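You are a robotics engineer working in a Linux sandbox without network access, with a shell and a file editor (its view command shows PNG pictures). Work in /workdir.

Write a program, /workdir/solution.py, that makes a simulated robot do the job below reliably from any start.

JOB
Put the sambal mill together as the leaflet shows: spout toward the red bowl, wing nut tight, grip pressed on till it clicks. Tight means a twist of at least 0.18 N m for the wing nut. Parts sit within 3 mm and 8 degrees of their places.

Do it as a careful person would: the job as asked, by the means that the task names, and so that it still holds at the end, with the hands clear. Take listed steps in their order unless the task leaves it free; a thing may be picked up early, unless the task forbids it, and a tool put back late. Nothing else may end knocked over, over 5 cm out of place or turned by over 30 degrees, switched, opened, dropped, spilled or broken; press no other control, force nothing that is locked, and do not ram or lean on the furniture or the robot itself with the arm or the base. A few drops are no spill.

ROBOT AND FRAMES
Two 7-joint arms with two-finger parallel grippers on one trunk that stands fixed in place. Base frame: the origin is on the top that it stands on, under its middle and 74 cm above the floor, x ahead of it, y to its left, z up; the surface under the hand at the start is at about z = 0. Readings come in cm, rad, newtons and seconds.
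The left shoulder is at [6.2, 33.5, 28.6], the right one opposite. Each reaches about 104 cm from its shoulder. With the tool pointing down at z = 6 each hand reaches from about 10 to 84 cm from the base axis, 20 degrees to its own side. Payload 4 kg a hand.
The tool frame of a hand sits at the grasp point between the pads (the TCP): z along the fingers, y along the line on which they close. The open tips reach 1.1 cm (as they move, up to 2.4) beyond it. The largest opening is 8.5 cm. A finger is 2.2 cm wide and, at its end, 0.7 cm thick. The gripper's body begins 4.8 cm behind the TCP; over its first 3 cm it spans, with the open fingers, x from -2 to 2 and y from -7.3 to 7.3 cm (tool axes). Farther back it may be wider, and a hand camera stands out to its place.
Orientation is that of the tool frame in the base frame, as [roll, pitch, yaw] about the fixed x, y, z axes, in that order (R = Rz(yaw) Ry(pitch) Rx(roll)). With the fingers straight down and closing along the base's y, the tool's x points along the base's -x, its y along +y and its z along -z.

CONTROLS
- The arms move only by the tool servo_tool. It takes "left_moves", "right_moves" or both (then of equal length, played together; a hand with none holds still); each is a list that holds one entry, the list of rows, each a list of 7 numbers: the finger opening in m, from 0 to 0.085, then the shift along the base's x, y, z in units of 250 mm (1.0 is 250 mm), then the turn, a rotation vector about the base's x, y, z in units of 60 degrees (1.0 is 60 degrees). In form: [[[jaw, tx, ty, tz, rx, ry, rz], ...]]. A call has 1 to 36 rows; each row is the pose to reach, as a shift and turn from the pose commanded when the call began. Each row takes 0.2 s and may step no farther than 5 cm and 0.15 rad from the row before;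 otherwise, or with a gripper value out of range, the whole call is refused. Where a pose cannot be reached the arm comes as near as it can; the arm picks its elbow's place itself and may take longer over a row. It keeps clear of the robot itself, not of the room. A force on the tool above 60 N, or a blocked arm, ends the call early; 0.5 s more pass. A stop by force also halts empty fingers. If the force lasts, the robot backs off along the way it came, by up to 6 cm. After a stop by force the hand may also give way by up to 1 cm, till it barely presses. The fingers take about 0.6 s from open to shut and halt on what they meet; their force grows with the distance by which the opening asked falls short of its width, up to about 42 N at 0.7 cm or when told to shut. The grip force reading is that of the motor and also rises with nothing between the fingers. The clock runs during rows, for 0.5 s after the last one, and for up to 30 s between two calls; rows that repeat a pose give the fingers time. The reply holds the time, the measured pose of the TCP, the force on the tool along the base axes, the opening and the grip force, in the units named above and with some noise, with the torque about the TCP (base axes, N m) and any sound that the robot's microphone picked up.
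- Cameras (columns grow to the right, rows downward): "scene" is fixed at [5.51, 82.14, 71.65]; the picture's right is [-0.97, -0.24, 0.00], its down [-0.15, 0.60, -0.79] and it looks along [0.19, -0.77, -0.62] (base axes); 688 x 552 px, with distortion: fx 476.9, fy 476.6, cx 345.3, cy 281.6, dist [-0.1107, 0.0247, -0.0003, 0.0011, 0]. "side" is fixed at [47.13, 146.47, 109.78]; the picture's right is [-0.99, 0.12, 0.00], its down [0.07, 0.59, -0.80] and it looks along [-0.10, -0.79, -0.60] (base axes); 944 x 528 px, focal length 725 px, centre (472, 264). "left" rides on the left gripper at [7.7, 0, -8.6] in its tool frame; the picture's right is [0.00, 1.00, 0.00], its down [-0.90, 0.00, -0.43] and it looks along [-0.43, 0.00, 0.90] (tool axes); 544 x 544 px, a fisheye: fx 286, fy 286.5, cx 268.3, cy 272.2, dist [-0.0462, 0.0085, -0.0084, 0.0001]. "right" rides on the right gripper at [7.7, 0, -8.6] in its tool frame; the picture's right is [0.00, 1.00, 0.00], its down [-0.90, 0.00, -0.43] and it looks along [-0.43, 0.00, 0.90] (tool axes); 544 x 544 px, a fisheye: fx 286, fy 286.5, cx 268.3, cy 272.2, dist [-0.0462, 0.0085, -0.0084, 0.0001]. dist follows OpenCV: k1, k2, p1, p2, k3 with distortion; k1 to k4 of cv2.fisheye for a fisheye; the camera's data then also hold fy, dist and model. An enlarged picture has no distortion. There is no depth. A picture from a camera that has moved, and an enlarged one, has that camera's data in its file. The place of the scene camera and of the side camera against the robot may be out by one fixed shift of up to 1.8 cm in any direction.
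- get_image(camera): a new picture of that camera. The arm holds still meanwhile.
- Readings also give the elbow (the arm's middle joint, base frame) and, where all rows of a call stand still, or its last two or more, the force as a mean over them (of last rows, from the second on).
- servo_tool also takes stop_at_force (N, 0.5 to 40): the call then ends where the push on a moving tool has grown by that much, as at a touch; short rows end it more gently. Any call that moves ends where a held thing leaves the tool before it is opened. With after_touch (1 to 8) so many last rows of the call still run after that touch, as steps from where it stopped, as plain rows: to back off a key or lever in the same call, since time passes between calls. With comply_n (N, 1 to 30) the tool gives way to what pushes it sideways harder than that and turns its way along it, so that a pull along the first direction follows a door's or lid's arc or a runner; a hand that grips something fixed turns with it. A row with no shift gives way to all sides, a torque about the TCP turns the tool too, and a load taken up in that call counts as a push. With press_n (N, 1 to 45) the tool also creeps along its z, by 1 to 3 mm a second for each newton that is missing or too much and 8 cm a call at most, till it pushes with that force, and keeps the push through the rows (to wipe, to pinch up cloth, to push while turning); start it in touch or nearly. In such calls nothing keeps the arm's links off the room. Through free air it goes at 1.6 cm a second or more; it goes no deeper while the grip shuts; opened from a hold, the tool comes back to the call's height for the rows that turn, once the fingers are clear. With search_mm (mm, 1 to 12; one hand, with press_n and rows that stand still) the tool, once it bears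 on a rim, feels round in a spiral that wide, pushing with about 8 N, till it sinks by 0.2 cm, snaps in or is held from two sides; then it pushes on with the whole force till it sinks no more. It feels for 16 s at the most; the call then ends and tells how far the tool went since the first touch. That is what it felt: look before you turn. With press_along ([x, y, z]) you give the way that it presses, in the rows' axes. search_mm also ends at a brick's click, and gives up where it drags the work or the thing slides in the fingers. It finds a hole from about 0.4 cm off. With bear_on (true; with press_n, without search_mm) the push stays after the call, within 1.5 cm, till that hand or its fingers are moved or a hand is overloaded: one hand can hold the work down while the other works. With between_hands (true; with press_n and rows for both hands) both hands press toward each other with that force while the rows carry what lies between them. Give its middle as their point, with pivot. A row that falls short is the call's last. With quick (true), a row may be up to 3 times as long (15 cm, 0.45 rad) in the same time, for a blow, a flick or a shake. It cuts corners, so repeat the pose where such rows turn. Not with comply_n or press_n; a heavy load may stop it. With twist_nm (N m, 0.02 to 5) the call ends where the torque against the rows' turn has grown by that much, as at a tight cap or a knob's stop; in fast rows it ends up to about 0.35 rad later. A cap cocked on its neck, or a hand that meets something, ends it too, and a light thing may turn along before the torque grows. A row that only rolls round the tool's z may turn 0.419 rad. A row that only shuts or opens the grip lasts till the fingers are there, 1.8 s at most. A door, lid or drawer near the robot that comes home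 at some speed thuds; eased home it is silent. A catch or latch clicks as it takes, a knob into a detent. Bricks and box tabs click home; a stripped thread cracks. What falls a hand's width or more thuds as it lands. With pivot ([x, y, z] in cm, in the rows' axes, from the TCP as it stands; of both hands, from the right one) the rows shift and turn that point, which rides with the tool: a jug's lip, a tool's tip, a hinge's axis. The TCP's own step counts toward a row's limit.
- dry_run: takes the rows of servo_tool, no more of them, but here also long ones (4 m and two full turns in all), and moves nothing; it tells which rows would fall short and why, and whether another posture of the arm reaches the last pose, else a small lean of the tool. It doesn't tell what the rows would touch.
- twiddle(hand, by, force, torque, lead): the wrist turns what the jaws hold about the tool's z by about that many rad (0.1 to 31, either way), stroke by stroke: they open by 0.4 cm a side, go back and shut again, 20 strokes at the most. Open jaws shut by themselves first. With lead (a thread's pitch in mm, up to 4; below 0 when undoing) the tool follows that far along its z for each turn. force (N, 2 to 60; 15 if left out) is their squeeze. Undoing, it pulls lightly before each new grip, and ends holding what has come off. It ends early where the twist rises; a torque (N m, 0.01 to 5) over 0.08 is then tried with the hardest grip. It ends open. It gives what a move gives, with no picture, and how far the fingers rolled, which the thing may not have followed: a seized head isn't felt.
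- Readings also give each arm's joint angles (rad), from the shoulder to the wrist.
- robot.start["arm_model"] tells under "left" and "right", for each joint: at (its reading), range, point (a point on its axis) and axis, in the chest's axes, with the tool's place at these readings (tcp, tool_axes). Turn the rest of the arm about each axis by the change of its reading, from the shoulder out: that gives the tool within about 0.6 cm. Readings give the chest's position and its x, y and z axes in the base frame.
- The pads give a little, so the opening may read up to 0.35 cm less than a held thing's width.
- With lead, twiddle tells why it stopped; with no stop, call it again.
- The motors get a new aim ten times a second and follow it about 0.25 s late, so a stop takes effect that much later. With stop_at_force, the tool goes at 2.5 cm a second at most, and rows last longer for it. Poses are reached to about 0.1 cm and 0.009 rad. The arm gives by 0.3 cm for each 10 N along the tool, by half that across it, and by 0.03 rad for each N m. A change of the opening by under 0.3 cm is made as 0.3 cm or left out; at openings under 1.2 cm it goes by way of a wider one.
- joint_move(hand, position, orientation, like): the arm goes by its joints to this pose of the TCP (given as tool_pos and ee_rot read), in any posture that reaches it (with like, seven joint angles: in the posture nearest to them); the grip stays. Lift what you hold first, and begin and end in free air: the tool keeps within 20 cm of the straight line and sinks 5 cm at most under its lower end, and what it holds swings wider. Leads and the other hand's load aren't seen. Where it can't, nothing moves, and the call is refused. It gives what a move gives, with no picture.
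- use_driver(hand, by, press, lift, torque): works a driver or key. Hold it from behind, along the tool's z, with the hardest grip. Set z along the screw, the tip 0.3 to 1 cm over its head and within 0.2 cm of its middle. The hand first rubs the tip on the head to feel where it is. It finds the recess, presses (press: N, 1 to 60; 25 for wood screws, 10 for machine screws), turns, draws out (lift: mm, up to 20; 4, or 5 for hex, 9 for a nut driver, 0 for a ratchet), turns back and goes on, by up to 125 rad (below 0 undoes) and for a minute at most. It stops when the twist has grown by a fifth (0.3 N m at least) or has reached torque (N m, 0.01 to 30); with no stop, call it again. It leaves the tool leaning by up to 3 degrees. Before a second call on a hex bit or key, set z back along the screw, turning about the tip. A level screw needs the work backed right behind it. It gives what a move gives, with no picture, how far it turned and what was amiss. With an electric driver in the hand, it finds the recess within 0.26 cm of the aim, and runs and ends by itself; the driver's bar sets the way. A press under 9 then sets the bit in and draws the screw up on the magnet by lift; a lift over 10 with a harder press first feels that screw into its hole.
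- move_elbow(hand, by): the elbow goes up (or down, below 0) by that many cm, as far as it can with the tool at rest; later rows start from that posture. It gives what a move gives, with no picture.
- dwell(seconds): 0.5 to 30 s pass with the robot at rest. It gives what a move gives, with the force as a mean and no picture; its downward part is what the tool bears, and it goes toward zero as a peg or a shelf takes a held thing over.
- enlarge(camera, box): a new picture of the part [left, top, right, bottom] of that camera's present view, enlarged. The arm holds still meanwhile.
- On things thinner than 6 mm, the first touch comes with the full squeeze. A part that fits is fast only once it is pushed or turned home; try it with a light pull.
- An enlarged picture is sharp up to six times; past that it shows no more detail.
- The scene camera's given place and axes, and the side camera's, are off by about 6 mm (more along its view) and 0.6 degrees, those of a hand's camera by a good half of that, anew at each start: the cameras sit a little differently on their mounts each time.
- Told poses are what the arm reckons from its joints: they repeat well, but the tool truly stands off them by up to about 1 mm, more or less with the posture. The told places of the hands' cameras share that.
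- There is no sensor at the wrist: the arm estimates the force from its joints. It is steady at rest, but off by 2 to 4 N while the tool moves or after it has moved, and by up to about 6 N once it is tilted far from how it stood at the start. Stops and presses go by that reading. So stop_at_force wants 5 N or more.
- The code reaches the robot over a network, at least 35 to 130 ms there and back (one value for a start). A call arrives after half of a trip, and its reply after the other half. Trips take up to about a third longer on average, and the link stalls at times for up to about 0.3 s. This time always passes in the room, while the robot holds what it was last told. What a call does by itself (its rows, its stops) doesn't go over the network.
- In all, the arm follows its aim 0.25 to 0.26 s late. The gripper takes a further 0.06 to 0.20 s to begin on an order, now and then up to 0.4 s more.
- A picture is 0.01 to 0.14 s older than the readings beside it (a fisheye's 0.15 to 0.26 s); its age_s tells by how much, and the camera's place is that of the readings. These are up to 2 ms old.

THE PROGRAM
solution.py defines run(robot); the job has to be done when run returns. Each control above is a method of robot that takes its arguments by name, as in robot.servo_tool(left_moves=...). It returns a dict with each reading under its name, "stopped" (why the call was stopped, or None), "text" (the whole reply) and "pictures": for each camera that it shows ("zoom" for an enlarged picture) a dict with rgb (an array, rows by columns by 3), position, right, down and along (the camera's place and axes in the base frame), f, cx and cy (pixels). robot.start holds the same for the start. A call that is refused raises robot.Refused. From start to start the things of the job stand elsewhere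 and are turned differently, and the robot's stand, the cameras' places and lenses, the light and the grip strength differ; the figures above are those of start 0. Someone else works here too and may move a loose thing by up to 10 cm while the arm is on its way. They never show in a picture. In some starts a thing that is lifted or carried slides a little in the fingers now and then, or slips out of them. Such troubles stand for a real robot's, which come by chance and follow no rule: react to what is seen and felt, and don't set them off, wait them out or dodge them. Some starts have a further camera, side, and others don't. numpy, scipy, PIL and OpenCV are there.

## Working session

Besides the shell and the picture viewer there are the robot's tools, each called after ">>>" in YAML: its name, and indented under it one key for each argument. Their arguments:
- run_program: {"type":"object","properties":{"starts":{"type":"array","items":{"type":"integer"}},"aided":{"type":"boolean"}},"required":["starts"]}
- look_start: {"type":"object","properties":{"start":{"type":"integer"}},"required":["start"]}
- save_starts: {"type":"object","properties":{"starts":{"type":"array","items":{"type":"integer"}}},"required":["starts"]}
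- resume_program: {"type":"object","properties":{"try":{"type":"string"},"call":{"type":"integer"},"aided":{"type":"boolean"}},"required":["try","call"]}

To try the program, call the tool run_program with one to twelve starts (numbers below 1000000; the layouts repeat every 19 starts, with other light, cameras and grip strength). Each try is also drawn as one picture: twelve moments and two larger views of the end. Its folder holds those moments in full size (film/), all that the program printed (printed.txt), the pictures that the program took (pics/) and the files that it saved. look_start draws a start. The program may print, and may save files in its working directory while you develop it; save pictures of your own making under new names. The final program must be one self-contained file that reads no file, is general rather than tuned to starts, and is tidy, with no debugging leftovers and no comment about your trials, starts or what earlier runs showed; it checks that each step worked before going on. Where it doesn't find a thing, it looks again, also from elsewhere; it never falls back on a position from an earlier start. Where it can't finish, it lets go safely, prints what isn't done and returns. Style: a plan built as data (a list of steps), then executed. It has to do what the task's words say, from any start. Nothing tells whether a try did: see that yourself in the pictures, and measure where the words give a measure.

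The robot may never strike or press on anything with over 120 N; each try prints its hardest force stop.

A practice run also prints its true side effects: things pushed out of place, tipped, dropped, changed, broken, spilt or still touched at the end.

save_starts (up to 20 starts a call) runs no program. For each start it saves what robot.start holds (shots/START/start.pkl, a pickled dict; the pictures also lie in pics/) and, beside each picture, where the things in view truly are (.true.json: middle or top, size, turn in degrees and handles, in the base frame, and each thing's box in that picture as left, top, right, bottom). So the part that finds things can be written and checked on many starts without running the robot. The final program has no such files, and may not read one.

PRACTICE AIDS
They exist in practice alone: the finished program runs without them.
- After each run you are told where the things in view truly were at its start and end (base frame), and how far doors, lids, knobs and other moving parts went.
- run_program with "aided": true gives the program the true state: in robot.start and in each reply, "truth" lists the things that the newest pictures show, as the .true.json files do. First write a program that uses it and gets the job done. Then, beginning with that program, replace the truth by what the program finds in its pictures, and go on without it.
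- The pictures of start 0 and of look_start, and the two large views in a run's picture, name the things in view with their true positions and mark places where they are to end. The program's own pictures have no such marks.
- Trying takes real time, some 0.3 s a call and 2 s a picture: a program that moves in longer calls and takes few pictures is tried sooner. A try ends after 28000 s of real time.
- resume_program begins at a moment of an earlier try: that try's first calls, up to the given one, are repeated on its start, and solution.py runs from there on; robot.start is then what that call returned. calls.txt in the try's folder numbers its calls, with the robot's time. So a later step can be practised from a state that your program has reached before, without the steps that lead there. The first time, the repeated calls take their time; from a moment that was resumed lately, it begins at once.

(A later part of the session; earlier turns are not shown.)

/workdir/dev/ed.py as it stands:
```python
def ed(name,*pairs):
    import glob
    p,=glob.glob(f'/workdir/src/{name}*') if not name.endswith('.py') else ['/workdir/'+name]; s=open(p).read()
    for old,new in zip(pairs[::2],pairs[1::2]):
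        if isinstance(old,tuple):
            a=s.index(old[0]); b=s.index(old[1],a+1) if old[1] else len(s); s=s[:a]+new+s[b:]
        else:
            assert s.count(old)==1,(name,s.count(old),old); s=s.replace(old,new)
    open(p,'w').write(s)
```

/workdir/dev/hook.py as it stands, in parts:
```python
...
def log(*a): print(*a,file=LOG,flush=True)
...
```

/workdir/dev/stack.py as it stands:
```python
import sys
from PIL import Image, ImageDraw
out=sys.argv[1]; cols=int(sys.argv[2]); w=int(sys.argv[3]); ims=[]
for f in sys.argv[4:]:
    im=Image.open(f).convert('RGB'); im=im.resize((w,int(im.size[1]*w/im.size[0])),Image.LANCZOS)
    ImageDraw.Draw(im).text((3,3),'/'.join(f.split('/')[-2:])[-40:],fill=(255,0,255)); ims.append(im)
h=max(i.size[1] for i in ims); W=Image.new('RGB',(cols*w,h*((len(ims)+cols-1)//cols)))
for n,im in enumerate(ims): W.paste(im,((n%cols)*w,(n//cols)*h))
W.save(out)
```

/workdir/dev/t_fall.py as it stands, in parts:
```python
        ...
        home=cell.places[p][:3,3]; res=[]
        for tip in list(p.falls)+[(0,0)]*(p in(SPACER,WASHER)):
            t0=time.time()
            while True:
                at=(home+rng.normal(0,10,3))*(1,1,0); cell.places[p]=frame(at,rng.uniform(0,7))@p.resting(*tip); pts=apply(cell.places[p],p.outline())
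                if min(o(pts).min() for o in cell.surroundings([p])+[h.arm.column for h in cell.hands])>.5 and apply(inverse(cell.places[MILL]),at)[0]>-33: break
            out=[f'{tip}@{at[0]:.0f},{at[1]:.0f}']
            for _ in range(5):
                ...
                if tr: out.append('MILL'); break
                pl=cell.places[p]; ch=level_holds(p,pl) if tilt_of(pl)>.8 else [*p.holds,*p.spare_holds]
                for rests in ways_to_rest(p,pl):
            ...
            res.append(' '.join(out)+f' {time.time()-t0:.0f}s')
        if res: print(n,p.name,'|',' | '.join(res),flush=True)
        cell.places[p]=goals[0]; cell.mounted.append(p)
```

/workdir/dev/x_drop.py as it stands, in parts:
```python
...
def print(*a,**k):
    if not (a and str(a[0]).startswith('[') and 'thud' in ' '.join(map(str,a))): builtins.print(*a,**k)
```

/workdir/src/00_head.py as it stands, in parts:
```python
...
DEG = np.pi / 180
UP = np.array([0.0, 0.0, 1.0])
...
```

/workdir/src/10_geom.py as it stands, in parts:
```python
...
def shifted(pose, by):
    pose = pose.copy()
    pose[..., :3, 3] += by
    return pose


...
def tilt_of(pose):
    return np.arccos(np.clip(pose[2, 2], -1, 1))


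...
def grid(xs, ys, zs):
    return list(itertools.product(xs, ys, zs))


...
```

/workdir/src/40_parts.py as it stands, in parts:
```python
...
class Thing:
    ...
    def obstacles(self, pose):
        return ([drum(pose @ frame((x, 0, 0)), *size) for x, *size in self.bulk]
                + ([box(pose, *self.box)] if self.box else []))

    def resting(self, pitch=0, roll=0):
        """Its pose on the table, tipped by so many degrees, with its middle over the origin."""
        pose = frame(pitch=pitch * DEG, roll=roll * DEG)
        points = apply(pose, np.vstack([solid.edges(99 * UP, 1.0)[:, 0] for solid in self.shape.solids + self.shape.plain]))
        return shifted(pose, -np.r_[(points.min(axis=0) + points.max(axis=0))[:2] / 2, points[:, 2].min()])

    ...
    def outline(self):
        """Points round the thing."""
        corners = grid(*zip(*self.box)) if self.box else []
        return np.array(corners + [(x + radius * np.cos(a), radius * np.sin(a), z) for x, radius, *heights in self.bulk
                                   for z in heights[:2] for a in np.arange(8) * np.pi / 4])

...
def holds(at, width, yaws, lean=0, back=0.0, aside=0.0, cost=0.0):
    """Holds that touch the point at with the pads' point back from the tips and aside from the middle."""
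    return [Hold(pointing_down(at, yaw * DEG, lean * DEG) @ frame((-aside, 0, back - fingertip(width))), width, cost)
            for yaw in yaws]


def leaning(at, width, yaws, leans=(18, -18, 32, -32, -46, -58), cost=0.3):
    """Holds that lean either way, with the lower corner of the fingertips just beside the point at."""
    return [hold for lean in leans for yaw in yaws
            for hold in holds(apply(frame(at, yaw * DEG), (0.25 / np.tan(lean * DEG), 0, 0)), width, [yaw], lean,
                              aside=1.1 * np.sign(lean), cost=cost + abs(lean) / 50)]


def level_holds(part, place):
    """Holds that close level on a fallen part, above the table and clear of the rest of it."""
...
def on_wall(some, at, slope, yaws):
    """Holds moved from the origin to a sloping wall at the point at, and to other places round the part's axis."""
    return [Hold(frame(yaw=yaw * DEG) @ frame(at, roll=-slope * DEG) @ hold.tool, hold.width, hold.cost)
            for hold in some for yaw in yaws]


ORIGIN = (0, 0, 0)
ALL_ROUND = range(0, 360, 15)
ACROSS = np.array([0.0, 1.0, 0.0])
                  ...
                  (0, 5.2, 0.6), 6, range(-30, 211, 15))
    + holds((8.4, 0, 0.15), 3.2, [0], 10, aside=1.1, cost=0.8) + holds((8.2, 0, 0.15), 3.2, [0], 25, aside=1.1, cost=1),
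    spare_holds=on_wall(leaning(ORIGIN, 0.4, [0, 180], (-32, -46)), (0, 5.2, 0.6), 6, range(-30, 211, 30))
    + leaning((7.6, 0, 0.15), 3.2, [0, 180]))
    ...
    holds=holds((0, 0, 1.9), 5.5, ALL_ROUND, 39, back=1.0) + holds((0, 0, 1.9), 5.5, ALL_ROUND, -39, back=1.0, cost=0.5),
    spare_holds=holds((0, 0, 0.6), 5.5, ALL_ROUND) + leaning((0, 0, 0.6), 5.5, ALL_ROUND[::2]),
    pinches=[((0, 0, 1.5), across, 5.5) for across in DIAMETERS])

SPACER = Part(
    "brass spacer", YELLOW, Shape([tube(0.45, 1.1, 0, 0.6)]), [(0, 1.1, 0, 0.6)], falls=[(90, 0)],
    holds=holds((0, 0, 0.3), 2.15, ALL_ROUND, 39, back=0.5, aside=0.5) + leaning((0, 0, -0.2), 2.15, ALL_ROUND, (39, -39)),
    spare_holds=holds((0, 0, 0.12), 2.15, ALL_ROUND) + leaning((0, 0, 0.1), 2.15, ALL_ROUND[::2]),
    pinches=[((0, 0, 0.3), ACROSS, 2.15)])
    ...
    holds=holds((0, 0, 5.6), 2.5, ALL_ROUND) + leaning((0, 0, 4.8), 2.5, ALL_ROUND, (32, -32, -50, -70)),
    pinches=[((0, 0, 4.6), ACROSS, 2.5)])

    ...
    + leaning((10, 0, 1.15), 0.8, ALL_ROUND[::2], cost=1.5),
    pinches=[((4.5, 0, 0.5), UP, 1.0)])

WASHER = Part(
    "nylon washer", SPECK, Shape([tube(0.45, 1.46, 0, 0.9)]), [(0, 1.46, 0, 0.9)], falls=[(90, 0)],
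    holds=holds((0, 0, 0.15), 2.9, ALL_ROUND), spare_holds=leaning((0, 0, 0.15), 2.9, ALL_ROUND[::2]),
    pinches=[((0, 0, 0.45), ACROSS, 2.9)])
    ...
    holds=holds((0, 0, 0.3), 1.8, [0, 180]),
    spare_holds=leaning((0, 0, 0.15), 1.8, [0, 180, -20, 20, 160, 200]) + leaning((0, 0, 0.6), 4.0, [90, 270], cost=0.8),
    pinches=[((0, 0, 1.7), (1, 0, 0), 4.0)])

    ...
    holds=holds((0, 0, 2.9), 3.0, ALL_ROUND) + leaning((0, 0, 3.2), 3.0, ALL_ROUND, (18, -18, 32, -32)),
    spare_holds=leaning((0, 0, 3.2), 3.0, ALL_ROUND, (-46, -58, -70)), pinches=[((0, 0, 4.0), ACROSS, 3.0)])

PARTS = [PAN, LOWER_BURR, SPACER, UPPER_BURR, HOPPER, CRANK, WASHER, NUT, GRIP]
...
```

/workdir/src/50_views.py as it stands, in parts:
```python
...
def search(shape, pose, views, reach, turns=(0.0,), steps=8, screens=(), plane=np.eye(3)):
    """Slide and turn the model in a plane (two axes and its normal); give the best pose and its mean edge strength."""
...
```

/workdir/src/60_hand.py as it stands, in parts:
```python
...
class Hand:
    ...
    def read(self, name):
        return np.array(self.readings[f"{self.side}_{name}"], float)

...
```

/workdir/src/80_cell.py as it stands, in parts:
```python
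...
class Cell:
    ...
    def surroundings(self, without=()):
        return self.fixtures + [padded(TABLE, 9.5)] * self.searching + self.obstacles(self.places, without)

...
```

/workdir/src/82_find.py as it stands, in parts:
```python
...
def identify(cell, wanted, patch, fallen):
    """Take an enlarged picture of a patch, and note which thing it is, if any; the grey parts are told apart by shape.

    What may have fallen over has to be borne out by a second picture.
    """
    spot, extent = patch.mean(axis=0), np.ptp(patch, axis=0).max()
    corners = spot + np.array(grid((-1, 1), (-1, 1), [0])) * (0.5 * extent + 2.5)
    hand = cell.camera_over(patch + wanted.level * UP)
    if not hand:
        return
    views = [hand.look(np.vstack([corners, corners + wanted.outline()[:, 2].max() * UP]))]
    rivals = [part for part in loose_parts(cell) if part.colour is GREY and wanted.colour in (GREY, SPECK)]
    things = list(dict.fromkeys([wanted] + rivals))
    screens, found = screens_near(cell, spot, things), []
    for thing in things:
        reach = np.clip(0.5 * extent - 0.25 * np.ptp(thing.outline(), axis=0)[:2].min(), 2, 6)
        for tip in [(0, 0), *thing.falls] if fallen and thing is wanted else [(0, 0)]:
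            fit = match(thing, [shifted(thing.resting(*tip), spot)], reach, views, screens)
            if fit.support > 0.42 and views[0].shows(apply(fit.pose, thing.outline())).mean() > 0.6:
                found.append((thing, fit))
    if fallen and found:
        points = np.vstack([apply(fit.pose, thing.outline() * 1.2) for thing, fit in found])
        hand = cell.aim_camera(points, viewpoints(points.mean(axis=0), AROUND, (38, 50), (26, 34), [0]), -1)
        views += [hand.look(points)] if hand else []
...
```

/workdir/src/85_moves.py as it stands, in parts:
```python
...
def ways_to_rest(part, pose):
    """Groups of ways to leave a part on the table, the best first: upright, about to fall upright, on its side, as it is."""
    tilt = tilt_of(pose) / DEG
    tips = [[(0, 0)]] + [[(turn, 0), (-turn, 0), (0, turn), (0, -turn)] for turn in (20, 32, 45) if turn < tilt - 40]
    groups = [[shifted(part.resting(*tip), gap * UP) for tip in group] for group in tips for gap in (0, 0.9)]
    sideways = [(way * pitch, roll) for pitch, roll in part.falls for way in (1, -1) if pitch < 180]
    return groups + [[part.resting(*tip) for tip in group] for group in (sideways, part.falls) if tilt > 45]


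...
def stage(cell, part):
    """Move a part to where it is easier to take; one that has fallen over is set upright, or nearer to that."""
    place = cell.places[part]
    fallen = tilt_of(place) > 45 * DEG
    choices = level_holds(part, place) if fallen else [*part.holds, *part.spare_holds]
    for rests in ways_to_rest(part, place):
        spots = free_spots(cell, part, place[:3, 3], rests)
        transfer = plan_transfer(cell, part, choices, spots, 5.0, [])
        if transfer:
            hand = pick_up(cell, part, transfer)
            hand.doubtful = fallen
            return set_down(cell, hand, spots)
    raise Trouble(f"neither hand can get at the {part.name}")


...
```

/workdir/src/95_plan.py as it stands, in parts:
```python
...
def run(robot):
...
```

>>> run_program:
  starts: [0,1,2,3,5,6,8]
  aided: true

```text
start 0: the program ran to its end; ended at 468 s after 256 calls; force stops 0; side effects: none; picture: runs/025_start0/film.png
truly, at the start (base frame, cm): spouted pan middle [28.0, 28.4, 1.2], turned -167.0 degrees; lower burr middle [42.3, 17.4, 1.5], turned 106.0 degrees; brass spacer middle [18.4, -2.9, 1.9], turned -57.0 degrees; upper burr middle [34.2, -18.8, 4.7], turned 162.0 degrees; hopper middle [21.0, -29.3, 2.9], turned -156.0 degrees; crank middle [41.8, -24.9, 1.5], turned 89.0 degrees; nylon washer middle [21.5, -7.6, 2.1], turned -57.0 degrees; wing nut middle [17.8, 45.2, 1.0], turned -128.0 degrees; crank grip middle [16.9, 13.8, 2.9], turned 19.0 degrees; sambal bowl middle [29.0, 14.5, 2.1], turned 180.0 degrees; leaflet middle [59.7, 3.7, 13.3], turned -97.0 degrees
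truly, at the end (base frame, cm): spouted pan middle [28.0, 28.4, 1.2], turned -167.0 degrees; lower burr middle [42.3, 17.4, 1.5], turned 106.0 degrees; brass spacer middle [11.4, -16.4, 0.3], turned -172.0 degrees; upper burr middle [34.2, -18.8, 4.7], turned 162.0 degrees; hopper middle [21.0, -29.3, 2.9], turned -156.0 degrees; crank middle [41.8, -24.9, 1.5], turned 89.0 degrees; nylon washer middle [21.5, -7.6, 2.1], turned -57.0 degrees; wing nut middle [17.8, 45.2, 1.0], turned -128.0 degrees; crank grip middle [16.9, 13.8, 2.9], turned 19.0 degrees; sealed chilli tub middle [45.0, -47.0, 4.0], turned -90.0 degrees; sealed shallot tub middle [45.0, 53.0, 4.0], turned -90.0 degrees
spacer 0.1 0.05 w 2.09 2.09 Fz 3.4 err [0.11 0.05 0.02] tilt 0
spacer -0.1 0.05 w 2.09 2.09 Fz 3.2 err [ 0.55 -0.14  0.09] tilt 1
spacer -0.3 0.05 w 2.09 2.09 Fz 1.5 err [ 0.18  0.04 -0.02] tilt 0
spacer 0.3 0.05 w 2.24 2.24 Fz 2.6 err [ 0.05 -0.02  0.03] tilt 0
spacer 0.1 0.15 w 2.24 2.24 Fz 3.7 err [ 0.11  0.01 -0.06] tilt 0
spacer -0.1 0.15 w 2.09 2.09 Fz 2.8 err [ 0.03 -0.03 -0.06] tilt 0
spacer -0.3 0.15 w 2.09 2.09 Fz 2.2 err [ 0.12 -0.04  0.03] tilt 0
spacer 0 0.0 w 2.24 2.24 Fz 2.4 err [0.1  0.03 0.01] tilt 0
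The mill is assembled.

start 1: the program ran to its end; ended at 2053 s after 759 calls; force stops 0; side effects: none; picture: runs/025_start1/film.png
truly, at the start (base frame, cm): spouted pan middle [38.4, 44.5, 1.2], turned -75.0 degrees; lower burr middle [21.5, 46.3, 1.5], turned 98.0 degrees; brass spacer middle [20.4, -2.6, 1.9], turned -90.0 degrees; upper burr middle [17.3, -30.0, 4.7], turned 86.0 degrees; hopper middle [34.4, -19.6, 2.9], turned 39.0 degrees; crank middle [10.9, -4.7, 1.5], turned -63.0 degrees; nylon washer middle [20.5, -8.2, 2.1], turned -90.0 degrees; wing nut middle [9.8, 41.2, 1.0], turned -63.0 degrees; crank grip middle [21.1, 57.8, 2.9], turned 84.0 degrees; leaflet middle [61.6, 15.1, 13.3], turned -87.0 degrees
truly, at the end (base frame, cm): spouted pan middle [38.4, 44.5, 1.2], turned -75.0 degrees; lower burr middle [19.3, 56.6, 1.5], turned 110.0 degrees; brass spacer middle [18.9, -3.1, 1.9], turned -85.0 degrees; upper burr middle [6.4, -15.9, 5.2], turned -135.0 degrees; hopper middle [38.9, -7.8, 2.9], turned 38.0 degrees; crank middle [10.0, -8.4, 1.5], turned -94.0 degrees; nylon washer middle [19.8, -8.5, 2.1], turned -82.0 degrees; wing nut middle [10.9, 16.1, 1.0], turned -90.0 degrees; crank grip middle [14.8, 59.3, 2.9], turned 91.0 degrees; sealed chilli tub middle [45.0, -37.0, 4.0], turned -90.0 degrees; sealed shallot tub middle [45.0, 63.0, 4.0], turned -90.0 degrees
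* wing nut fell (0, 0.0, [13.0, 14.0])
  presented 0 tilt 1 off [-0.07  0.12]
crank grip T0 the crank grip is no longer where it was
crank T0 the left arm was stopped: stopped (left hand): the held thing left the tool; the commanded pose is now the measured one
* upper burr fell (103, -2.5, [22.0, 3.0])
  set 0 -> 12
  T the upper burr is nowhere to be seen
  T the upper burr is nowhere to be seen
  T the upper burr is nowhere to be seen
  T the upper burr is nowhere to be seen
lower burr T0 the left arm was stopped: stopped (left hand): the held thing left the tool; the commanded pose is now the measured one
* hopper fell (0, 0.0, [35.0, -6.0])
  presented 0 tilt 0 off [-0.07  0.02]
The mill is assembled.

start 2: the program ran to its end; ended at 3334 s after 1251 calls; force stops 0; side effects: none; picture: runs/025_start2/film.png
truly, at the start (base frame, cm): spouted pan middle [43.2, 16.2, 1.2], turned -91.0 degrees; lower burr middle [34.8, 39.8, 1.5], turned -105.0 degrees; brass spacer middle [25.7, -13.8, 1.9], turned -104.0 degrees; upper burr middle [11.3, -24.7, 4.7], turned 89.0 degrees; hopper middle [43.0, -21.7, 2.9], turned 170.0 degrees; crank middle [11.2, 8.6, 1.5], turned -99.0 degrees; nylon washer middle [24.4, -19.2, 2.1], turned -104.0 degrees; wing nut middle [23.3, 25.7, 1.0], turned -118.0 degrees; crank grip middle [19.6, 40.4, 2.9], turned 141.0 degrees; peg board middle [25.1, -16.5, 1.0], turned -104.0 degrees; sambal bowl middle [29.0, 14.5, 2.1], turned 180.0 degrees
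truly, at the end (base frame, cm): spouted pan middle [43.2, 16.2, 1.2], turned -91.0 degrees; lower burr middle [39.1, 35.9, 1.5], turned -149.0 degrees; brass spacer middle [25.7, -13.8, 1.9], turned -104.0 degrees; upper burr middle [5.1, -3.4, 2.0], turned 148.0 degrees; hopper middle [56.6, -27.8, 2.9], turned -3.0 degrees; crank middle [7.0, 16.1, 1.5], turned 0.0 degrees; nylon washer middle [24.4, -19.2, 2.1], turned -104.0 degrees; wing nut middle [21.3, 12.4, 0.9], turned -48.0 degrees; crank grip middle [11.1, -12.0, 2.9], turned -113.0 degrees; sealed chilli tub middle [45.0, -47.0, 4.0], turned -90.0 degrees; sealed shallot tub middle [45.0, 53.0, 4.0], turned -90.0 degrees
* wing nut fell (90, -0.7, [21.0, 12.0])
  T neither hand can get at the wing nut
  T neither hand can get at the wing nut
  T neither hand can get at the wing nut
  T neither hand can get at the wing nut
* crank grip fell (86, -0.8, [48.0, 37.0])
  set 20 -> 0
  presented 0 tilt 0 off [-0.15 -0.05]
* crank fell (0, 0.0, [7.0, 14.0])
  presented 0 tilt 0 off [0.05 0.05]
* upper burr fell (104, -3.0, [5.0, -4.0])
  T neither hand can get at the upper burr
  T neither hand can get at the upper burr
  T neither hand can get at the upper burr
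  T neither hand can get at the upper burr
* lower burr fell (180, 0.0, [36.0, 43.0])
  set 180 -> 180
  set 90 -> 89
  set 20 -> 0
  presented 0 tilt 0 off [-0.05 -0.05]
* hopper fell (180, 0.0, [57.0, -28.0])
  T the hopper is nowhere to be seen
  T the hopper is nowhere to be seen
  T the hopper is nowhere to be seen
  T the hopper is nowhere to be seen
The mill is assembled.

start 3: the program ran to its end; ended at 1038 s after 474 calls; force stops 0; side effects: none; picture: runs/025_start3/film.png
truly, at the start (base frame, cm): spouted pan middle [26.7, 25.4, 1.2], turned 157.0 degrees; lower burr middle [29.0, 9.5, 1.5], turned -7.0 degrees; brass spacer middle [3.2, -10.7, 1.9], turned -79.0 degrees; upper burr middle [-5.5, -25.7, 4.7], turned 102.0 degrees; hopper middle [24.9, -22.4, 2.9], turned 25.0 degrees; crank middle [37.3, -37.4, 1.5], turned 50.0 degrees; nylon washer middle [4.2, -16.2, 2.1], turned -79.0 degrees; wing nut middle [9.8, 9.2, 1.0], turned -68.0 degrees; crank grip middle [5.0, 22.9, 2.9], turned 14.0 degrees; leaflet middle [50.7, -7.4, 13.3], turned -87.0 degrees; sambal bowl middle [19.0, 9.5, 2.1], turned 180.0 degrees
truly, at the end (base frame, cm): spouted pan middle [26.7, 25.4, 1.2], turned 157.0 degrees; lower burr middle [22.9, 10.1, 1.5], turned 18.0 degrees; brass spacer middle [3.2, -10.7, 1.9], turned -79.0 degrees; upper burr middle [4.7, -24.7, 2.0], turned 142.0 degrees; hopper middle [26.9, -20.2, 2.9], turned -134.0 degrees; crank middle [51.1, 32.2, 1.5], turned 120.0 degrees; nylon washer middle [4.2, -16.2, 2.1], turned -79.0 degrees; wing nut middle [9.8, 9.0, 1.0], turned -47.0 degrees; crank grip middle [3.1, 15.9, 2.9], turned -113.0 degrees; sealed shallot tub middle [35.0, 48.0, 4.0], turned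 -90.0 degrees; sealed chilli tub middle [35.0, -52.0, 4.0], turned -90.0 degrees
wing nut T0 the wing nut is not properly in the fingers
* crank grip fell (86, -0.8, [-10.0, 28.0])
  presented 0 tilt 0 off [-0.01 -0.14]
* crank fell (0, 0.0, [53.0, 28.0])
  T the left arm was stopped: stopped (left hand): the held thing left the tool; the commanded pose is now the measured one
  presented 1 tilt 1 off [ 0.19 -0.14]
* upper burr fell (103, -3.0, [5.0, -25.0])
  T neither hand can get at the upper burr
  T neither hand can get at the upper burr
  T neither hand can get at the upper burr
  T neither hand can get at the upper burr
* lower burr fell (0, 0.0, [23.0, 10.0])
  T neither hand can get at the lower burr
  T neither hand can get at the lower burr
  T neither hand can get at the lower burr
  T neither hand can get at the lower burr
* hopper fell (180, 0.0, [15.0, -24.0])
  set 180 -> 180
  set 68 -> 68
  presented 0 tilt 0 off [-0.11 -0.14]
The mill is assembled.

start 5: the program ran to its end; ended at 1178 s after 564 calls; force stops 0; side effects: mill runner was dropped, not set down; mill burr was dropped, not set down; mill crank was dropped, not set down; picture: runs/025_start5/film.png
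truly, at the start (base frame, cm): spouted pan middle [25.5, 24.0, 1.2], turned -78.0 degrees; lower burr middle [9.4, 4.7, 1.5], turned -87.0 degrees; brass spacer middle [12.2, -17.1, 1.9], turned -101.0 degrees; upper burr middle [-0.5, -13.9, 4.7], turned -154.0 degrees; hopper middle [30.4, -29.6, 2.9], turned 23.0 degrees; crank middle [30.8, -16.1, 1.5], turned 167.0 degrees; nylon washer middle [11.1, -22.6, 2.1], turned -101.0 degrees; wing nut middle [11.3, 12.5, 1.0], turned -27.0 degrees; crank grip middle [12.7, 25.8, 2.9], turned 4.0 degrees; sambal bowl middle [24.0, 9.5, 2.1], turned 180.0 degrees; leaflet middle [55.1, -14.0, 13.3], turned -94.0 degrees
truly, at the end (base frame, cm): spouted pan middle [30.8, 26.8, 1.2], turned -77.0 degrees; lower burr middle [39.0, 12.1, 1.5], turned 17.0 degrees; brass spacer middle [12.2, -17.1, 1.9], turned -101.0 degrees; upper burr middle [35.1, -16.1, 4.7], turned 180.0 degrees; hopper middle [-1.0, -16.1, 2.9], turned 164.0 degrees; crank middle [55.0, 28.1, 1.5], turned 60.0 degrees; nylon washer middle [11.1, -22.6, 2.1], turned -101.0 degrees; wing nut middle [2.8, 16.2, 1.0], turned -30.0 degrees; crank grip middle [43.0, 20.2, 2.9], turned -65.0 degrees; sealed shallot tub middle [40.0, 48.0, 4.0], turned -90.0 degrees; sealed chilli tub middle [40.0, -52.0, 4.0], turned -90.0 degrees
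* wing nut fell (0, 0.0, [-8.0, 15.0])
  presented 0 tilt 1 off [-0.02  0.13]
* crank grip fell (86, -0.8, [15.0, 17.0])
  set 20 -> 0
  presented 0 tilt 0 off [-0.02  0.03]
* crank fell (0, 0.0, [33.0, -16.0])
  presented 0 tilt 1 off [0.18 0.21]
* upper burr fell (0, 0.0, [3.0, -14.0])
  presented 0 tilt 0 off [0.08 0.13]
* lower burr fell (19, -0.4, [18.0, 6.0])
  presented 0 tilt 0 off [-0.12  0.13]
* hopper fell (180, 0.0, [15.0, -31.0])
  set 68 -> 68
  presented 0 tilt 0 off [-0.02  0.13]
The mill is assembled.

start 6: the program ran to its end; ended at 3382 s after 1190 calls; force stops 0; side effects: mill runner was dropped, not set down; mill crank was dropped, not set down; mill burr was dropped, not set down; picture: runs/025_start6/film.png
truly, at the start (base frame, cm): spouted pan middle [35.0, 40.6, 1.2], turned 150.0 degrees; lower burr middle [5.6, 20.5, 1.5], turned -98.0 degrees; brass spacer middle [16.5, -6.2, 1.9], turned -58.0 degrees; upper burr middle [40.3, 2.4, 4.7], turned -147.0 degrees; hopper middle [42.4, -19.4, 2.9], turned -69.0 degrees; crank middle [21.4, 5.3, 1.5], turned -88.0 degrees; nylon washer middle [19.5, -11.0, 2.1], turned -58.0 degrees; wing nut middle [15.9, 44.4, 1.0], turned -154.0 degrees; crank grip middle [16.0, 12.4, 2.9], turned 17.0 degrees; sambal bowl middle [29.0, 19.5, 2.1], turned 180.0 degrees; peg board middle [18.0, -8.6, 1.0], turned -58.0 degrees; leaflet middle [60.9, 10.3, 13.3], turned -89.0 degrees
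truly, at the end (base frame, cm): spouted pan middle [35.0, 40.6, 1.2], turned 150.0 degrees; lower burr middle [11.0, 16.2, 1.5], turned -60.0 degrees; brass spacer middle [16.5, -6.2, 1.9], turned -58.0 degrees; upper burr middle [59.1, -24.1, 4.7], turned -90.0 degrees; hopper middle [54.8, -19.1, 4.1], turned -147.0 degrees; crank middle [7.3, -15.9, 1.5], turned 0.0 degrees; nylon washer middle [19.5, -11.0, 2.1], turned -58.0 degrees; wing nut middle [36.9, 23.4, 0.9], turned -117.0 degrees; crank grip middle [31.1, -8.0, 2.9], turned 20.0 degrees; sealed chilli tub middle [45.0, -42.0, 4.0], turned -90.0 degrees; sealed shallot tub middle [45.0, 58.0, 4.0], turned -90.0 degrees
* wing nut fell (90, -0.7, [39.0, 21.0])
  T the wing nut is not properly in the fingers
  T the wing nut is not properly in the fingers
  T the wing nut is not properly in the fingers
  T the wing nut is not properly in the fingers
* crank grip fell (0, 0.0, [30.0, -7.0])
  presented 0 tilt 0 off [0.22 0.1 ]
* crank fell (0, 0.0, [7.0, -14.0])
  presented 0 tilt 1 off [0.32 0.1 ]
* upper burr fell (103, -2.5, [37.0, 14.0])
  presented 0 tilt 0 off [0.12 0.1 ]
* lower burr fell (0, 0.0, [12.0, 13.0])
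  presented 0 tilt 0 off [0.12 0.1 ]
* hopper fell (164, -0.2, [55.0, -19.0])
  T the hopper is nowhere to be seen
  T the hopper is nowhere to be seen
  T the hopper is nowhere to be seen
  T the hopper is nowhere to be seen
The mill is assembled.

start 8: the program ran to its end; ended at 915 s after 439 calls; force stops 0; side effects: none; picture: runs/025_start8/film.png
truly, at the start (base frame, cm): spouted pan middle [25.6, 29.5, 1.2], turned 40.0 degrees; lower burr middle [17.4, 13.7, 1.5], turned -170.0 degrees; brass spacer middle [15.3, -7.7, 1.9], turned -98.0 degrees; upper burr middle [45.4, -34.8, 4.7], turned -68.0 degrees; hopper middle [44.3, -21.4, 2.9], turned 177.0 degrees; crank middle [20.2, -30.6, 1.5], turned -99.0 degrees; nylon washer middle [14.5, -13.2, 2.1], turned -98.0 degrees; wing nut middle [30.1, 46.1, 1.0], turned -52.0 degrees; crank grip middle [0.0, 14.9, 2.9], turned 110.0 degrees; leaflet middle [51.5, 15.2, 13.3], turned -75.0 degrees; peg board middle [14.9, -10.4, 1.0], turned -98.0 degrees; sambal bowl middle [29.0, 14.5, 2.1], turned 180.0 degrees
truly, at the end (base frame, cm): spouted pan middle [25.6, 29.5, 1.2], turned 40.0 degrees; lower burr middle [11.1, 16.1, 1.5], turned -144.0 degrees; brass spacer middle [15.3, -7.7, 1.9], turned -98.0 degrees; upper burr middle [39.9, -19.1, 2.0], turned 119.0 degrees; hopper middle [55.0, -28.1, 2.9], turned -168.0 degrees; crank middle [26.4, -32.1, 1.5], turned -77.0 degrees; nylon washer middle [14.5, -13.2, 2.1], turned -98.0 degrees; wing nut middle [31.1, -16.1, 1.0], turned 0.0 degrees; crank grip middle [59.0, -16.1, 2.9], turned -23.0 degrees; sealed chilli tub middle [45.0, -47.0, 4.0], turned -90.0 degrees; sealed shallot tub middle [45.0, 53.0,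 4.0], turned -90.0 degrees
* wing nut fell (0, 0.0, [24.0, -12.0])
  presented 0 tilt 1 off [ 0.05 -0.09]
* crank grip fell (86, -0.8, [-0.0, 16.0])
  set 0 -> 0
  presented 0 tilt 0 off [ 0.05 -0.09]
crank T0 the crank is no longer where it was
* upper burr fell (104, -2.9, [40.0, -19.0])
  T neither hand can get at the upper burr
  T neither hand can get at the upper burr
  T neither hand can get at the upper burr
  T neither hand can get at the upper burr
* lower burr fell (0, 0.0, [11.0, 16.0])
  presented 0 tilt 0 off [ 0.05 -0.09]
* hopper fell (68, -3.1, [57.0, -33.0])
  presented 0 tilt 0 off [ 0.05 -0.09]
The mill is assembled.
```

```bash
cd /workdir; awk '/FELL hopper/,0' runs/025_start2/log.txt | grep IDENT | cut -c7-150 | head -14;  echo; awk '/FELL hopper/,0' runs/025_start6/log.txt | grep IDENT | cut -c7-150 | head -8; echo;  awk '/FELL wing/,/FELL crank/' runs/025_start6/log.txt | grep -B7 -m2 "TROUBLE" | cut -c1-150; awk '/FELL lower/,/FELL hop/' runs/025_start3/log.txt | grep IDENT | cut -c7-150 | head; grep -B3 -m1 "not properly" runs/025_start3/log.txt; grep -n -A3 "fit sight wing" runs/025_start3/log.txt | tail -7 | cut -c1-150; python - <<'EOF'
import glob,subprocess,re
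def after(s,tag,pat,n):
    L=open(f'/workdir/runs/025_start{s}/log.txt').read(); k=int(re.findall(r'\[(\d+) \d+s\]',L[:L.index('FELL '+tag)])[-1])
    return [f for f in sorted(glob.glob(f'/workdir/runs/025_start{s}/ov*ident_{pat}*.jpg'),key=lambda f:int(re.search(r'ov(\d+)',f)[1])) if int(re.search(r'ov(\d+)',f)[1])>k][:n]
fs=after(2,'hopper','',2)+after(6,'hopper','',1)+after(2,'wing','nut',1)+after(6,'wing','nut',1)+after(2,'upper','burr',1)+after(3,'upper','burr',1)+after(8,'upper','burr',1)+after(3,'lower','burr',1)
subprocess.run(['python','dev/stack.py','/tmp/a.jpg','3','500']+fs)
EOF
```

```text
 hopper [ 54. -31.] 167 | hoppe21 hoppe27 hoppe13 spout19 lower20 upper16 | 7s
 hopper [ 72. -42.] 270 | hoppe22 hoppe28 hoppe18 spout24 lower15 upper19 | 6s
 hopper [-4. 20.] 667 | hoppe12 hoppe35 hoppe19 spout19 lower53 upper41 lower7 | 8s
 hopper [ -4. -30.] 1191 | hoppe67 hoppe64 hoppe48 spout54 lower27 upper38 spout27 | 8s
 hopper [-5. 25.] 752 | hoppe22 hoppe36 hoppe41 spout24 lower32 upper26 | 8s
 hopper [70. 61.] 123 | hoppe7 hoppe15 hoppe11 spout11 lower12 upper7 | 6s
 hopper [71. 58.] 227 | hoppe14 hoppe21 hoppe14 spout14 lower16 upper15 | 7s
 hopper [71. 42.] 159 | hoppe13 hoppe12 hoppe10 spout12 lower14 upper6 | 4s
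 hopper [68. 29.] 137 | hoppe16 hoppe52 hoppe13 spout17 lower20 upper11 hoppe23 | 10s
 hopper [72. 48.] 396 | hoppe36 hoppe57 hoppe33 spout34 lower29 upper26 hoppe17 | 7s
 hopper [71. 60.] 149 | hoppe12 hoppe29 hoppe9 spout14 lower13 upper18 | 6s
 hopper [ 8. 61.] 142 | hoppe4 hoppe11 hoppe3 spout12 lower9 upper11 | 4s
 hopper [72. 49.] 349 | hoppe22 hoppe33 hoppe22 spout17 lower17 upper21 | 5s
 hopper [-4. -3.] 1986 | hoppe46 hoppe46 hoppe0 spout89 lower0 upper50 | 4s

 hopper [ 54. -23.] 155 | hoppe22 hoppe29 hoppe20 spout18 lower12 upper14 | 7s
 hopper [ 72. -35.] 428 | hoppe25 hoppe37 hoppe19 spout24 lower17 upper17 | 6s
 hopper [ -4. -13.] 567 | hoppe30 hoppe55 hoppe26 spout20 lower21 upper20 hoppe16 | 15s
 hopper [ 1. 26.] 229 | hoppe10 hoppe37 hoppe6 spout19 lower16 upper37 | 6s
 hopper [ -5. -43.] 290 | hoppe19 hoppe48 hoppe16 spout20 lower15 upper20 hoppe15 | 8s
 hopper [-3. 10.] 199 | hoppe13 hoppe19 hoppe12 spout12 lower13 upper15 | 6s
 hopper [-4. 41.] 831 | hoppe68 hoppe49 hoppe31 spout49 lower19 upper36 hoppe30 spout31 | 10s
 hopper [71. 58.] 263 | hoppe16 hoppe25 hoppe11 spout18 lower12 upper22 | 7s

    fit sight wing nut [-0.02  0.04 -0.11] [-0.  -0.  -0.2] sup 0.81
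[104 262s] r servo {'stop_at_force': 9.0} [39.93 18.94  4.83]  F [-0.2  0.4  2.3] Mz -0.09 w 5.32 
    fit sight wing nut [-0.01  0.09 -0.09] [ 0.   0.  -0.3] sup 0.80
[106 264s] r servo {'stop_at_force': 9.0} [39.35 20.15  2.61]  F [ 1.2 -1.7  0.5] Mz -0.2 w 5.32 
    fit sight wing nut [ 0.02 -0.07 -0.06] [-0.   0.   0.1] sup 0.74
  TRUTH moved wing nut [39.0, 21.3, 0.9] -> [38.8, 22.6, 0.9] -136.0
[108 266s] r servo  [39.34 20.18  2.67]  F [ 2.1 -0.2  0.3] Mz -0.14 w 2.81 
  TROUBLE the wing nut is not properly in the fingers
--
    fit sight wing nut [-0.02  0.   -0.05] [-0.  0. -0.] sup 0.81
[127 318s] l servo {'stop_at_force': 9.0} [40.58 20.66  4.76]  F [-0.3 -2.1  5.4] Mz 0.27 w 5.24 
    fit sight wing nut [0.01 0.   0.04] [ 0.   0.  -0.2] sup 0.81
[129 320s] l servo {'stop_at_force': 9.0} [39.69 21.6   2.69]  F [-0.3 -2.3  4. ] Mz 0.21 w 5.24 
    fit sight wing nut [ 0.03 -0.01 -0.02] [ 0. -0. -0.] sup 0.82
  TRUTH moved wing nut [38.8, 22.6, 0.9] -> [38.8, 23.1, 1.6] -136.0
[131 322s] l servo  [39.7  21.58  2.74]  F [ 0.1 -2.9  4.7] Mz 0.1 w 2.76 
  TROUBLE the wing nut is not properly in the fingers
 lower burr [24. 10.] 52 | lower89 lower59 lower36 spout15 upper28 hoppe21 lower85 lower27 | lower burr err 0.17,0 14s
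56-[77 201s] r servo {'stop_at_force': 9.0} [9.77 9.33 5.23]  F [-0.5  0.8  1.2] Mz 0.16 w 3.37 
57:    fit sight wing nut [ 0.02 -0.02 -0.02] [0.  0.  0.3] sup 0.83
58-[79 203s] r servo {'stop_at_force': 9.0} [9.81 9.31 2.68]  F [ 0.  -0.1  1.1] Mz 0.04 w 3.37 
59:    fit sight wing nut [ 0.    0.03 -0.03] [0.  0.  0.1] sup 0.85
60-[81 204s] r servo  [9.81 9.32 2.78]  F [-0.1 -0.7  0.8] Mz 0.08 w 1.85 
61-[82 206s] r servo  [9.83 9.33 4.78] z=2.00 F [-0.4  0.7  0.7] Mz -0.04 w 1.85 
62-[83 207s] r servo  [ 9.8   9.28 11.34] z=8.56 F [ 0.6 -0.5 -1. ] Mz -0.15 w 0.73 stopped in row 4 (right hand): the held thing left the tool; the c
```

View /tmp/a.jpg

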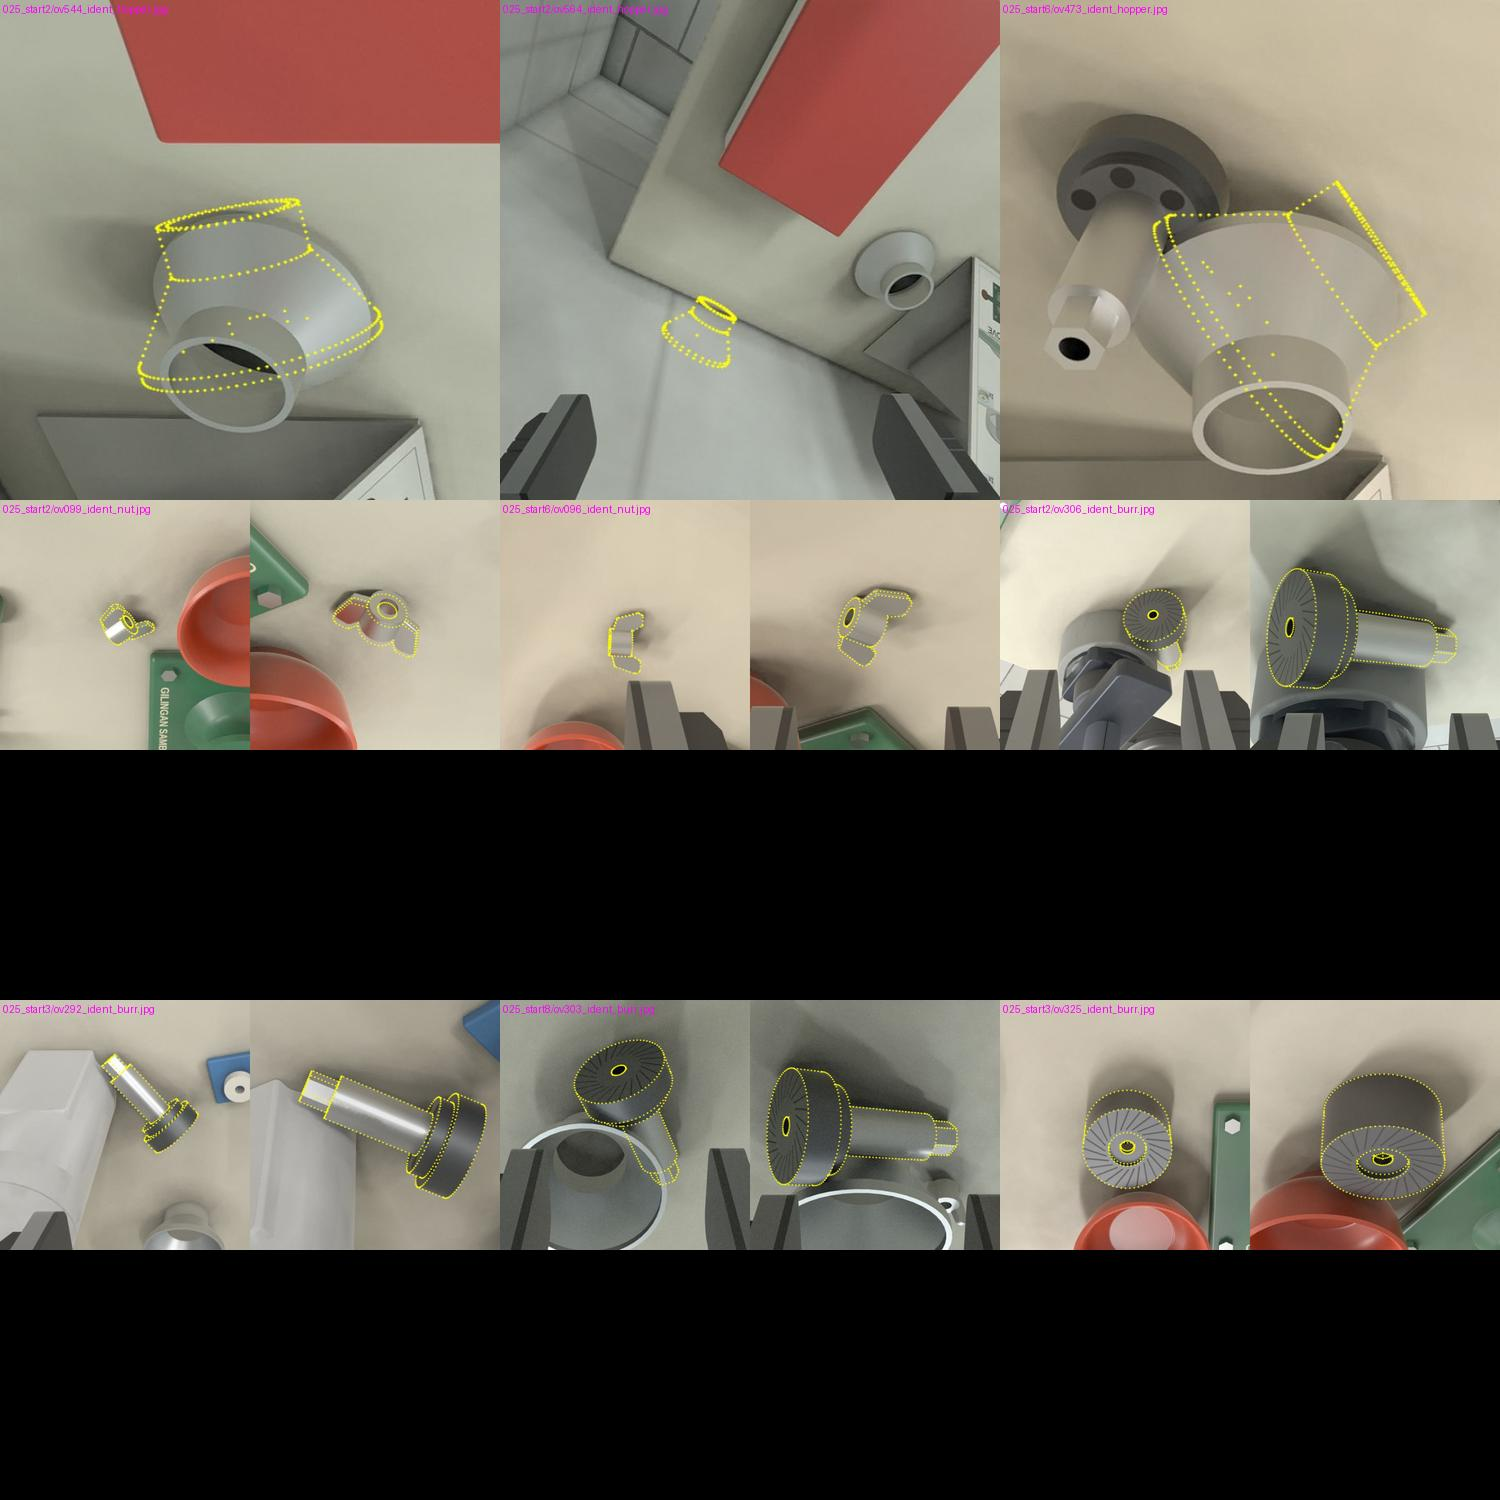

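```bash
cd /workdir; grep -l "left the tool" runs/*/log.txt runs/*/printed.txt 2>/dev/null | grep -v -E "024|025|023" | tr '\n' ' '; python - <<'EOF'
exec(open('/workdir/dev/ed.py').read())
ed('40',
'''ORIGIN = (0, 0, 0)
''','''def by_faces(radius, thickness, yaws, leans=()):
    """Holds that close along the axis of a part that lies on its side, with the fingertips so far from that axis."""
    some = holds(ORIGIN, thickness, [0, 180], cost=0.5) + leaning(ORIGIN, thickness, [0, 180], leans)
    return on_wall(some, (0, radius, thickness / 2), 90, yaws)


ORIGIN = (0, 0, 0)
''',
"spare_holds=holds((0, 0, 0.6), 5.5, ALL_ROUND) + leaning((0, 0, 0.6), 5.5, ALL_ROUND[::2]),",
"spare_holds=holds((0, 0, 0.6), 5.5, ALL_ROUND) + leaning((0, 0, 0.6), 5.5, ALL_ROUND[::2])\n    + holds((0, 0, 1.9), 5.5, ALL_ROUND, cost=1.0) + by_faces(1.3, 3.0, ALL_ROUND),",
"leaning((0, 0, -0.2), 2.15, ALL_ROUND, (39, -39)),","leaning((0, 0, -0.2), 2.15, ALL_ROUND, (39, -39))\n    + leaning((0, 0, 0.06), 2.15, ALL_ROUND, (39, -39), 1.0),",
"    pinches=[((0, 0, 4.6), ACROSS, 2.5)])","    spare_holds=by_faces(1.5, 2.4, ALL_ROUND), pinches=[((0, 0, 4.6), ACROSS, 2.5), ((0, 0, 0.8), ACROSS, 5.6)])",
"pinches=[((4.5, 0, 0.5), UP, 1.0)])","pinches=[((x, 0, 0.5), UP, 1.0) for x in (3.2, 4.8, 7.2)])",
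'''cost=0.8),
    pinches=[((0, 0, 1.7), (1, 0, 0), 4.0)])''','''cost=0.8)
    + by_faces(0.3, 1.4, [0, 180], (18, -18, 32, -32)))''',
"(-46, -58, -70)), pinches=[((0, 0, 4.0), ACROSS, 3.0)])","(-46, -58, -70)),\n    pinches=[((0, 0, 4.0), ACROSS, 3.0), ((0, 0, 1.2), ACROSS, 2.4), ((0, 0, 2.9), UP, 5.8)])",
)
ed('85',('    tips = [[(0, 0)]]','    sideways ='),
'''    groups = [[shifted(part.resting(*tip), gap * UP) for tip in sorted({(turn, 0), (-turn, 0), (0, turn), (0, -turn)})]
              for turn, gap in ((0, 0), (0, 0.9), (20, 0), (31, 0), (38, 0), (20, 0.9), (31, 0.9), (38, 0.9))
              if turn < max(tilt - 40, 1)]
''',
"    choices = level_holds(part, place) if fallen else [*part.holds, *part.spare_holds]\n",
"    choices = [*part.holds, *part.spare_holds, *level_holds(part, place) * fallen]\n",
"fallen = tilt_of(place) > 45 * DEG","fallen = bool(tilt_of(place) > 45 * DEG)")
ed('82',"    corners = spot + np.array(grid((-1, 1), (-1, 1), [0])) * (0.5 * extent + 2.5)\n",
"    stray = 0.5 * np.ptp(wanted.outline(), axis=0).max() * fallen\n    corners = spot + np.array(grid((-1, 1), (-1, 1), [0])) * (0.5 * extent + max(stray, 2.5))\n",
"np.clip(0.5 * extent - 0.25 * np.ptp(thing.outline(), axis=0)[:2].min(), 2, 6)","np.clip(0.5 * extent - 0.25 * np.ptp(thing.outline(), axis=0)[:2].min(), max(stray, 2), 6)")
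s=open('/workdir/dev/t_fall.py').read()
s=s.replace("ch=level_holds(p,pl) if tilt_of(pl)>.8 else [*p.holds,*p.spare_holds]","ch=[*p.holds,*p.spare_holds,*level_holds(p,pl)*bool(tilt_of(pl)>.8)]")
s=s.replace("for tip in list(p.falls)+[(0,0)]*(p in(SPACER,WASHER)):","for tip in [t for t in p.falls if p not in (SPACER,WASHER)]+[(0,0)]:")
s=s.replace("if min(o(pts).min() for o in cell.surroundings([p])+[h.arm.column for h in cell.hands])>.5 and","if 0<min(o(pts).min() for o in cell.surroundings([p])+[h.arm.column for h in cell.hands])<1 and")
s=s.replace("rng.normal(0,10,3)","rng.normal(0,7,3)").replace("out=[f'{tip}@{at[0]:.0f},{at[1]:.0f}']","near=min([(min(o(pts).min() for o in t.obstacles(q)),t.name.split()[-1]) for t,q in cell.places.items() if t is not p]+[(1.,'fix')])[1]; out=[f'{tip[0]},{tip[1]}@{at[0]:.0f},{at[1]:.0f}/{near}']")
s=s.replace("print(n,p.name,","print(n,p.name.split()[-1],")
open('/workdir/dev/t_fall.py','w').write(s)
EOF
(timeout 560 python dev/t_fall.py 0 7 13 2 > /tmp/f1.txt 2>&1 & timeout 560 python dev/t_fall.py 3 9 16 5 > /tmp/f2.txt 2>&1; wait); cat /tmp/f1.txt /tmp/f2.txt | tr '|' '\n' | grep -c @;  cat /tmp/f1.txt /tmp/f2.txt | grep -E "STUCK|nut|Error"
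```

```text
runs/017_start3/log.txt runs/018_start3/log.txt runs/019_start22/log.txt runs/019_start24/log.txt runs/019_start26/log.txt runs/019_start31/log.txt runs/019_start35/log.txt runs/020_start24/log.txt runs/020_start28/log.txt runs/022_start51/log.txt runs/018_start3/printed.txt runs/019_start24/printed.txt runs/019_start31/printed.txt runs/020_start28/printed.txt runs/022_start51/printed.txt 152
0 nut | 18,90@31,54/fix STUCK 2s | -18,90@33,44/fix STUCK 1s | 0,0@13,32/fix STUCK 1s
7 nut | 18,90@21,59/grip STUCK 2s | -18,90@31,67/fix 31+(18>59) MILL 3s | 0,0@20,58/grip 0(18>18) MILL 1s
13 pan | 0,0@30,37/nut MILL 1s
13 nut | 18,90@31,46/fix STUCK 1s | -18,90@32,53/fix STUCK 1s | 0,0@33,50/fix STUCK 1s
2 crank | 0,90@12,23/fix 31(32>74) MILL 7s | 0,-90@7,8/fix 0(32>58) MILL 1s | 0,0@20,19/nut MILL 0s
2 nut | 18,90@22,17/bowl 31+(18>59) MILL 7s | -18,90@29,21/bowl 31+(18>59) MILL 6s | 0,0@23,41/grip 0(18>18) MILL 1s
3 crank | 0,90@31,-41/fix 31(18>81) MILL 5s | 0,-90@31,-42/fix STUCK 6s | 0,0@40,-35/fix MILL 0s
3 nut | 18,90@1,22/grip 31+(14>64) MILL 3s | -18,90@22,-11/base STUCK 2s | 0,0@6,6/fix 0(18>18) MILL 2s
9 nut | 18,90@21,67/fix 31+(36>61) MILL 5s | -18,90@10,39/fix STUCK 1s | 0,0@22,63/fix MILL 0s
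16 burr | 90,0@7,-4/fix STUCK 30s | 180,0@0,-8/fix 180(18>18) 90(32>58) MILL 20s | 0,0@3,-8/fix MILL 1s
16 spacer | 0,0@18,-15/board STUCK 8s
16 washer | 0,0@12,-35/fix STUCK 2s
16 nut | 18,90@13,13/grip 31+(18>59) MILL 6s | -18,90@14,16/grip STUCK 1s | 0,0@11,19/grip STUCK 1s
5 burr | 90,0@8,-2/fix 20(32>38) MILL 12s | 180,0@8,-1/fix STUCK 11s | 0,0@12,8/nut MILL 1s
5 nut | 18,90@6,3/fix STUCK 1s | -18,90@15,24/grip STUCK 1s | 0,0@7,-1/fix STUCK 1s
```

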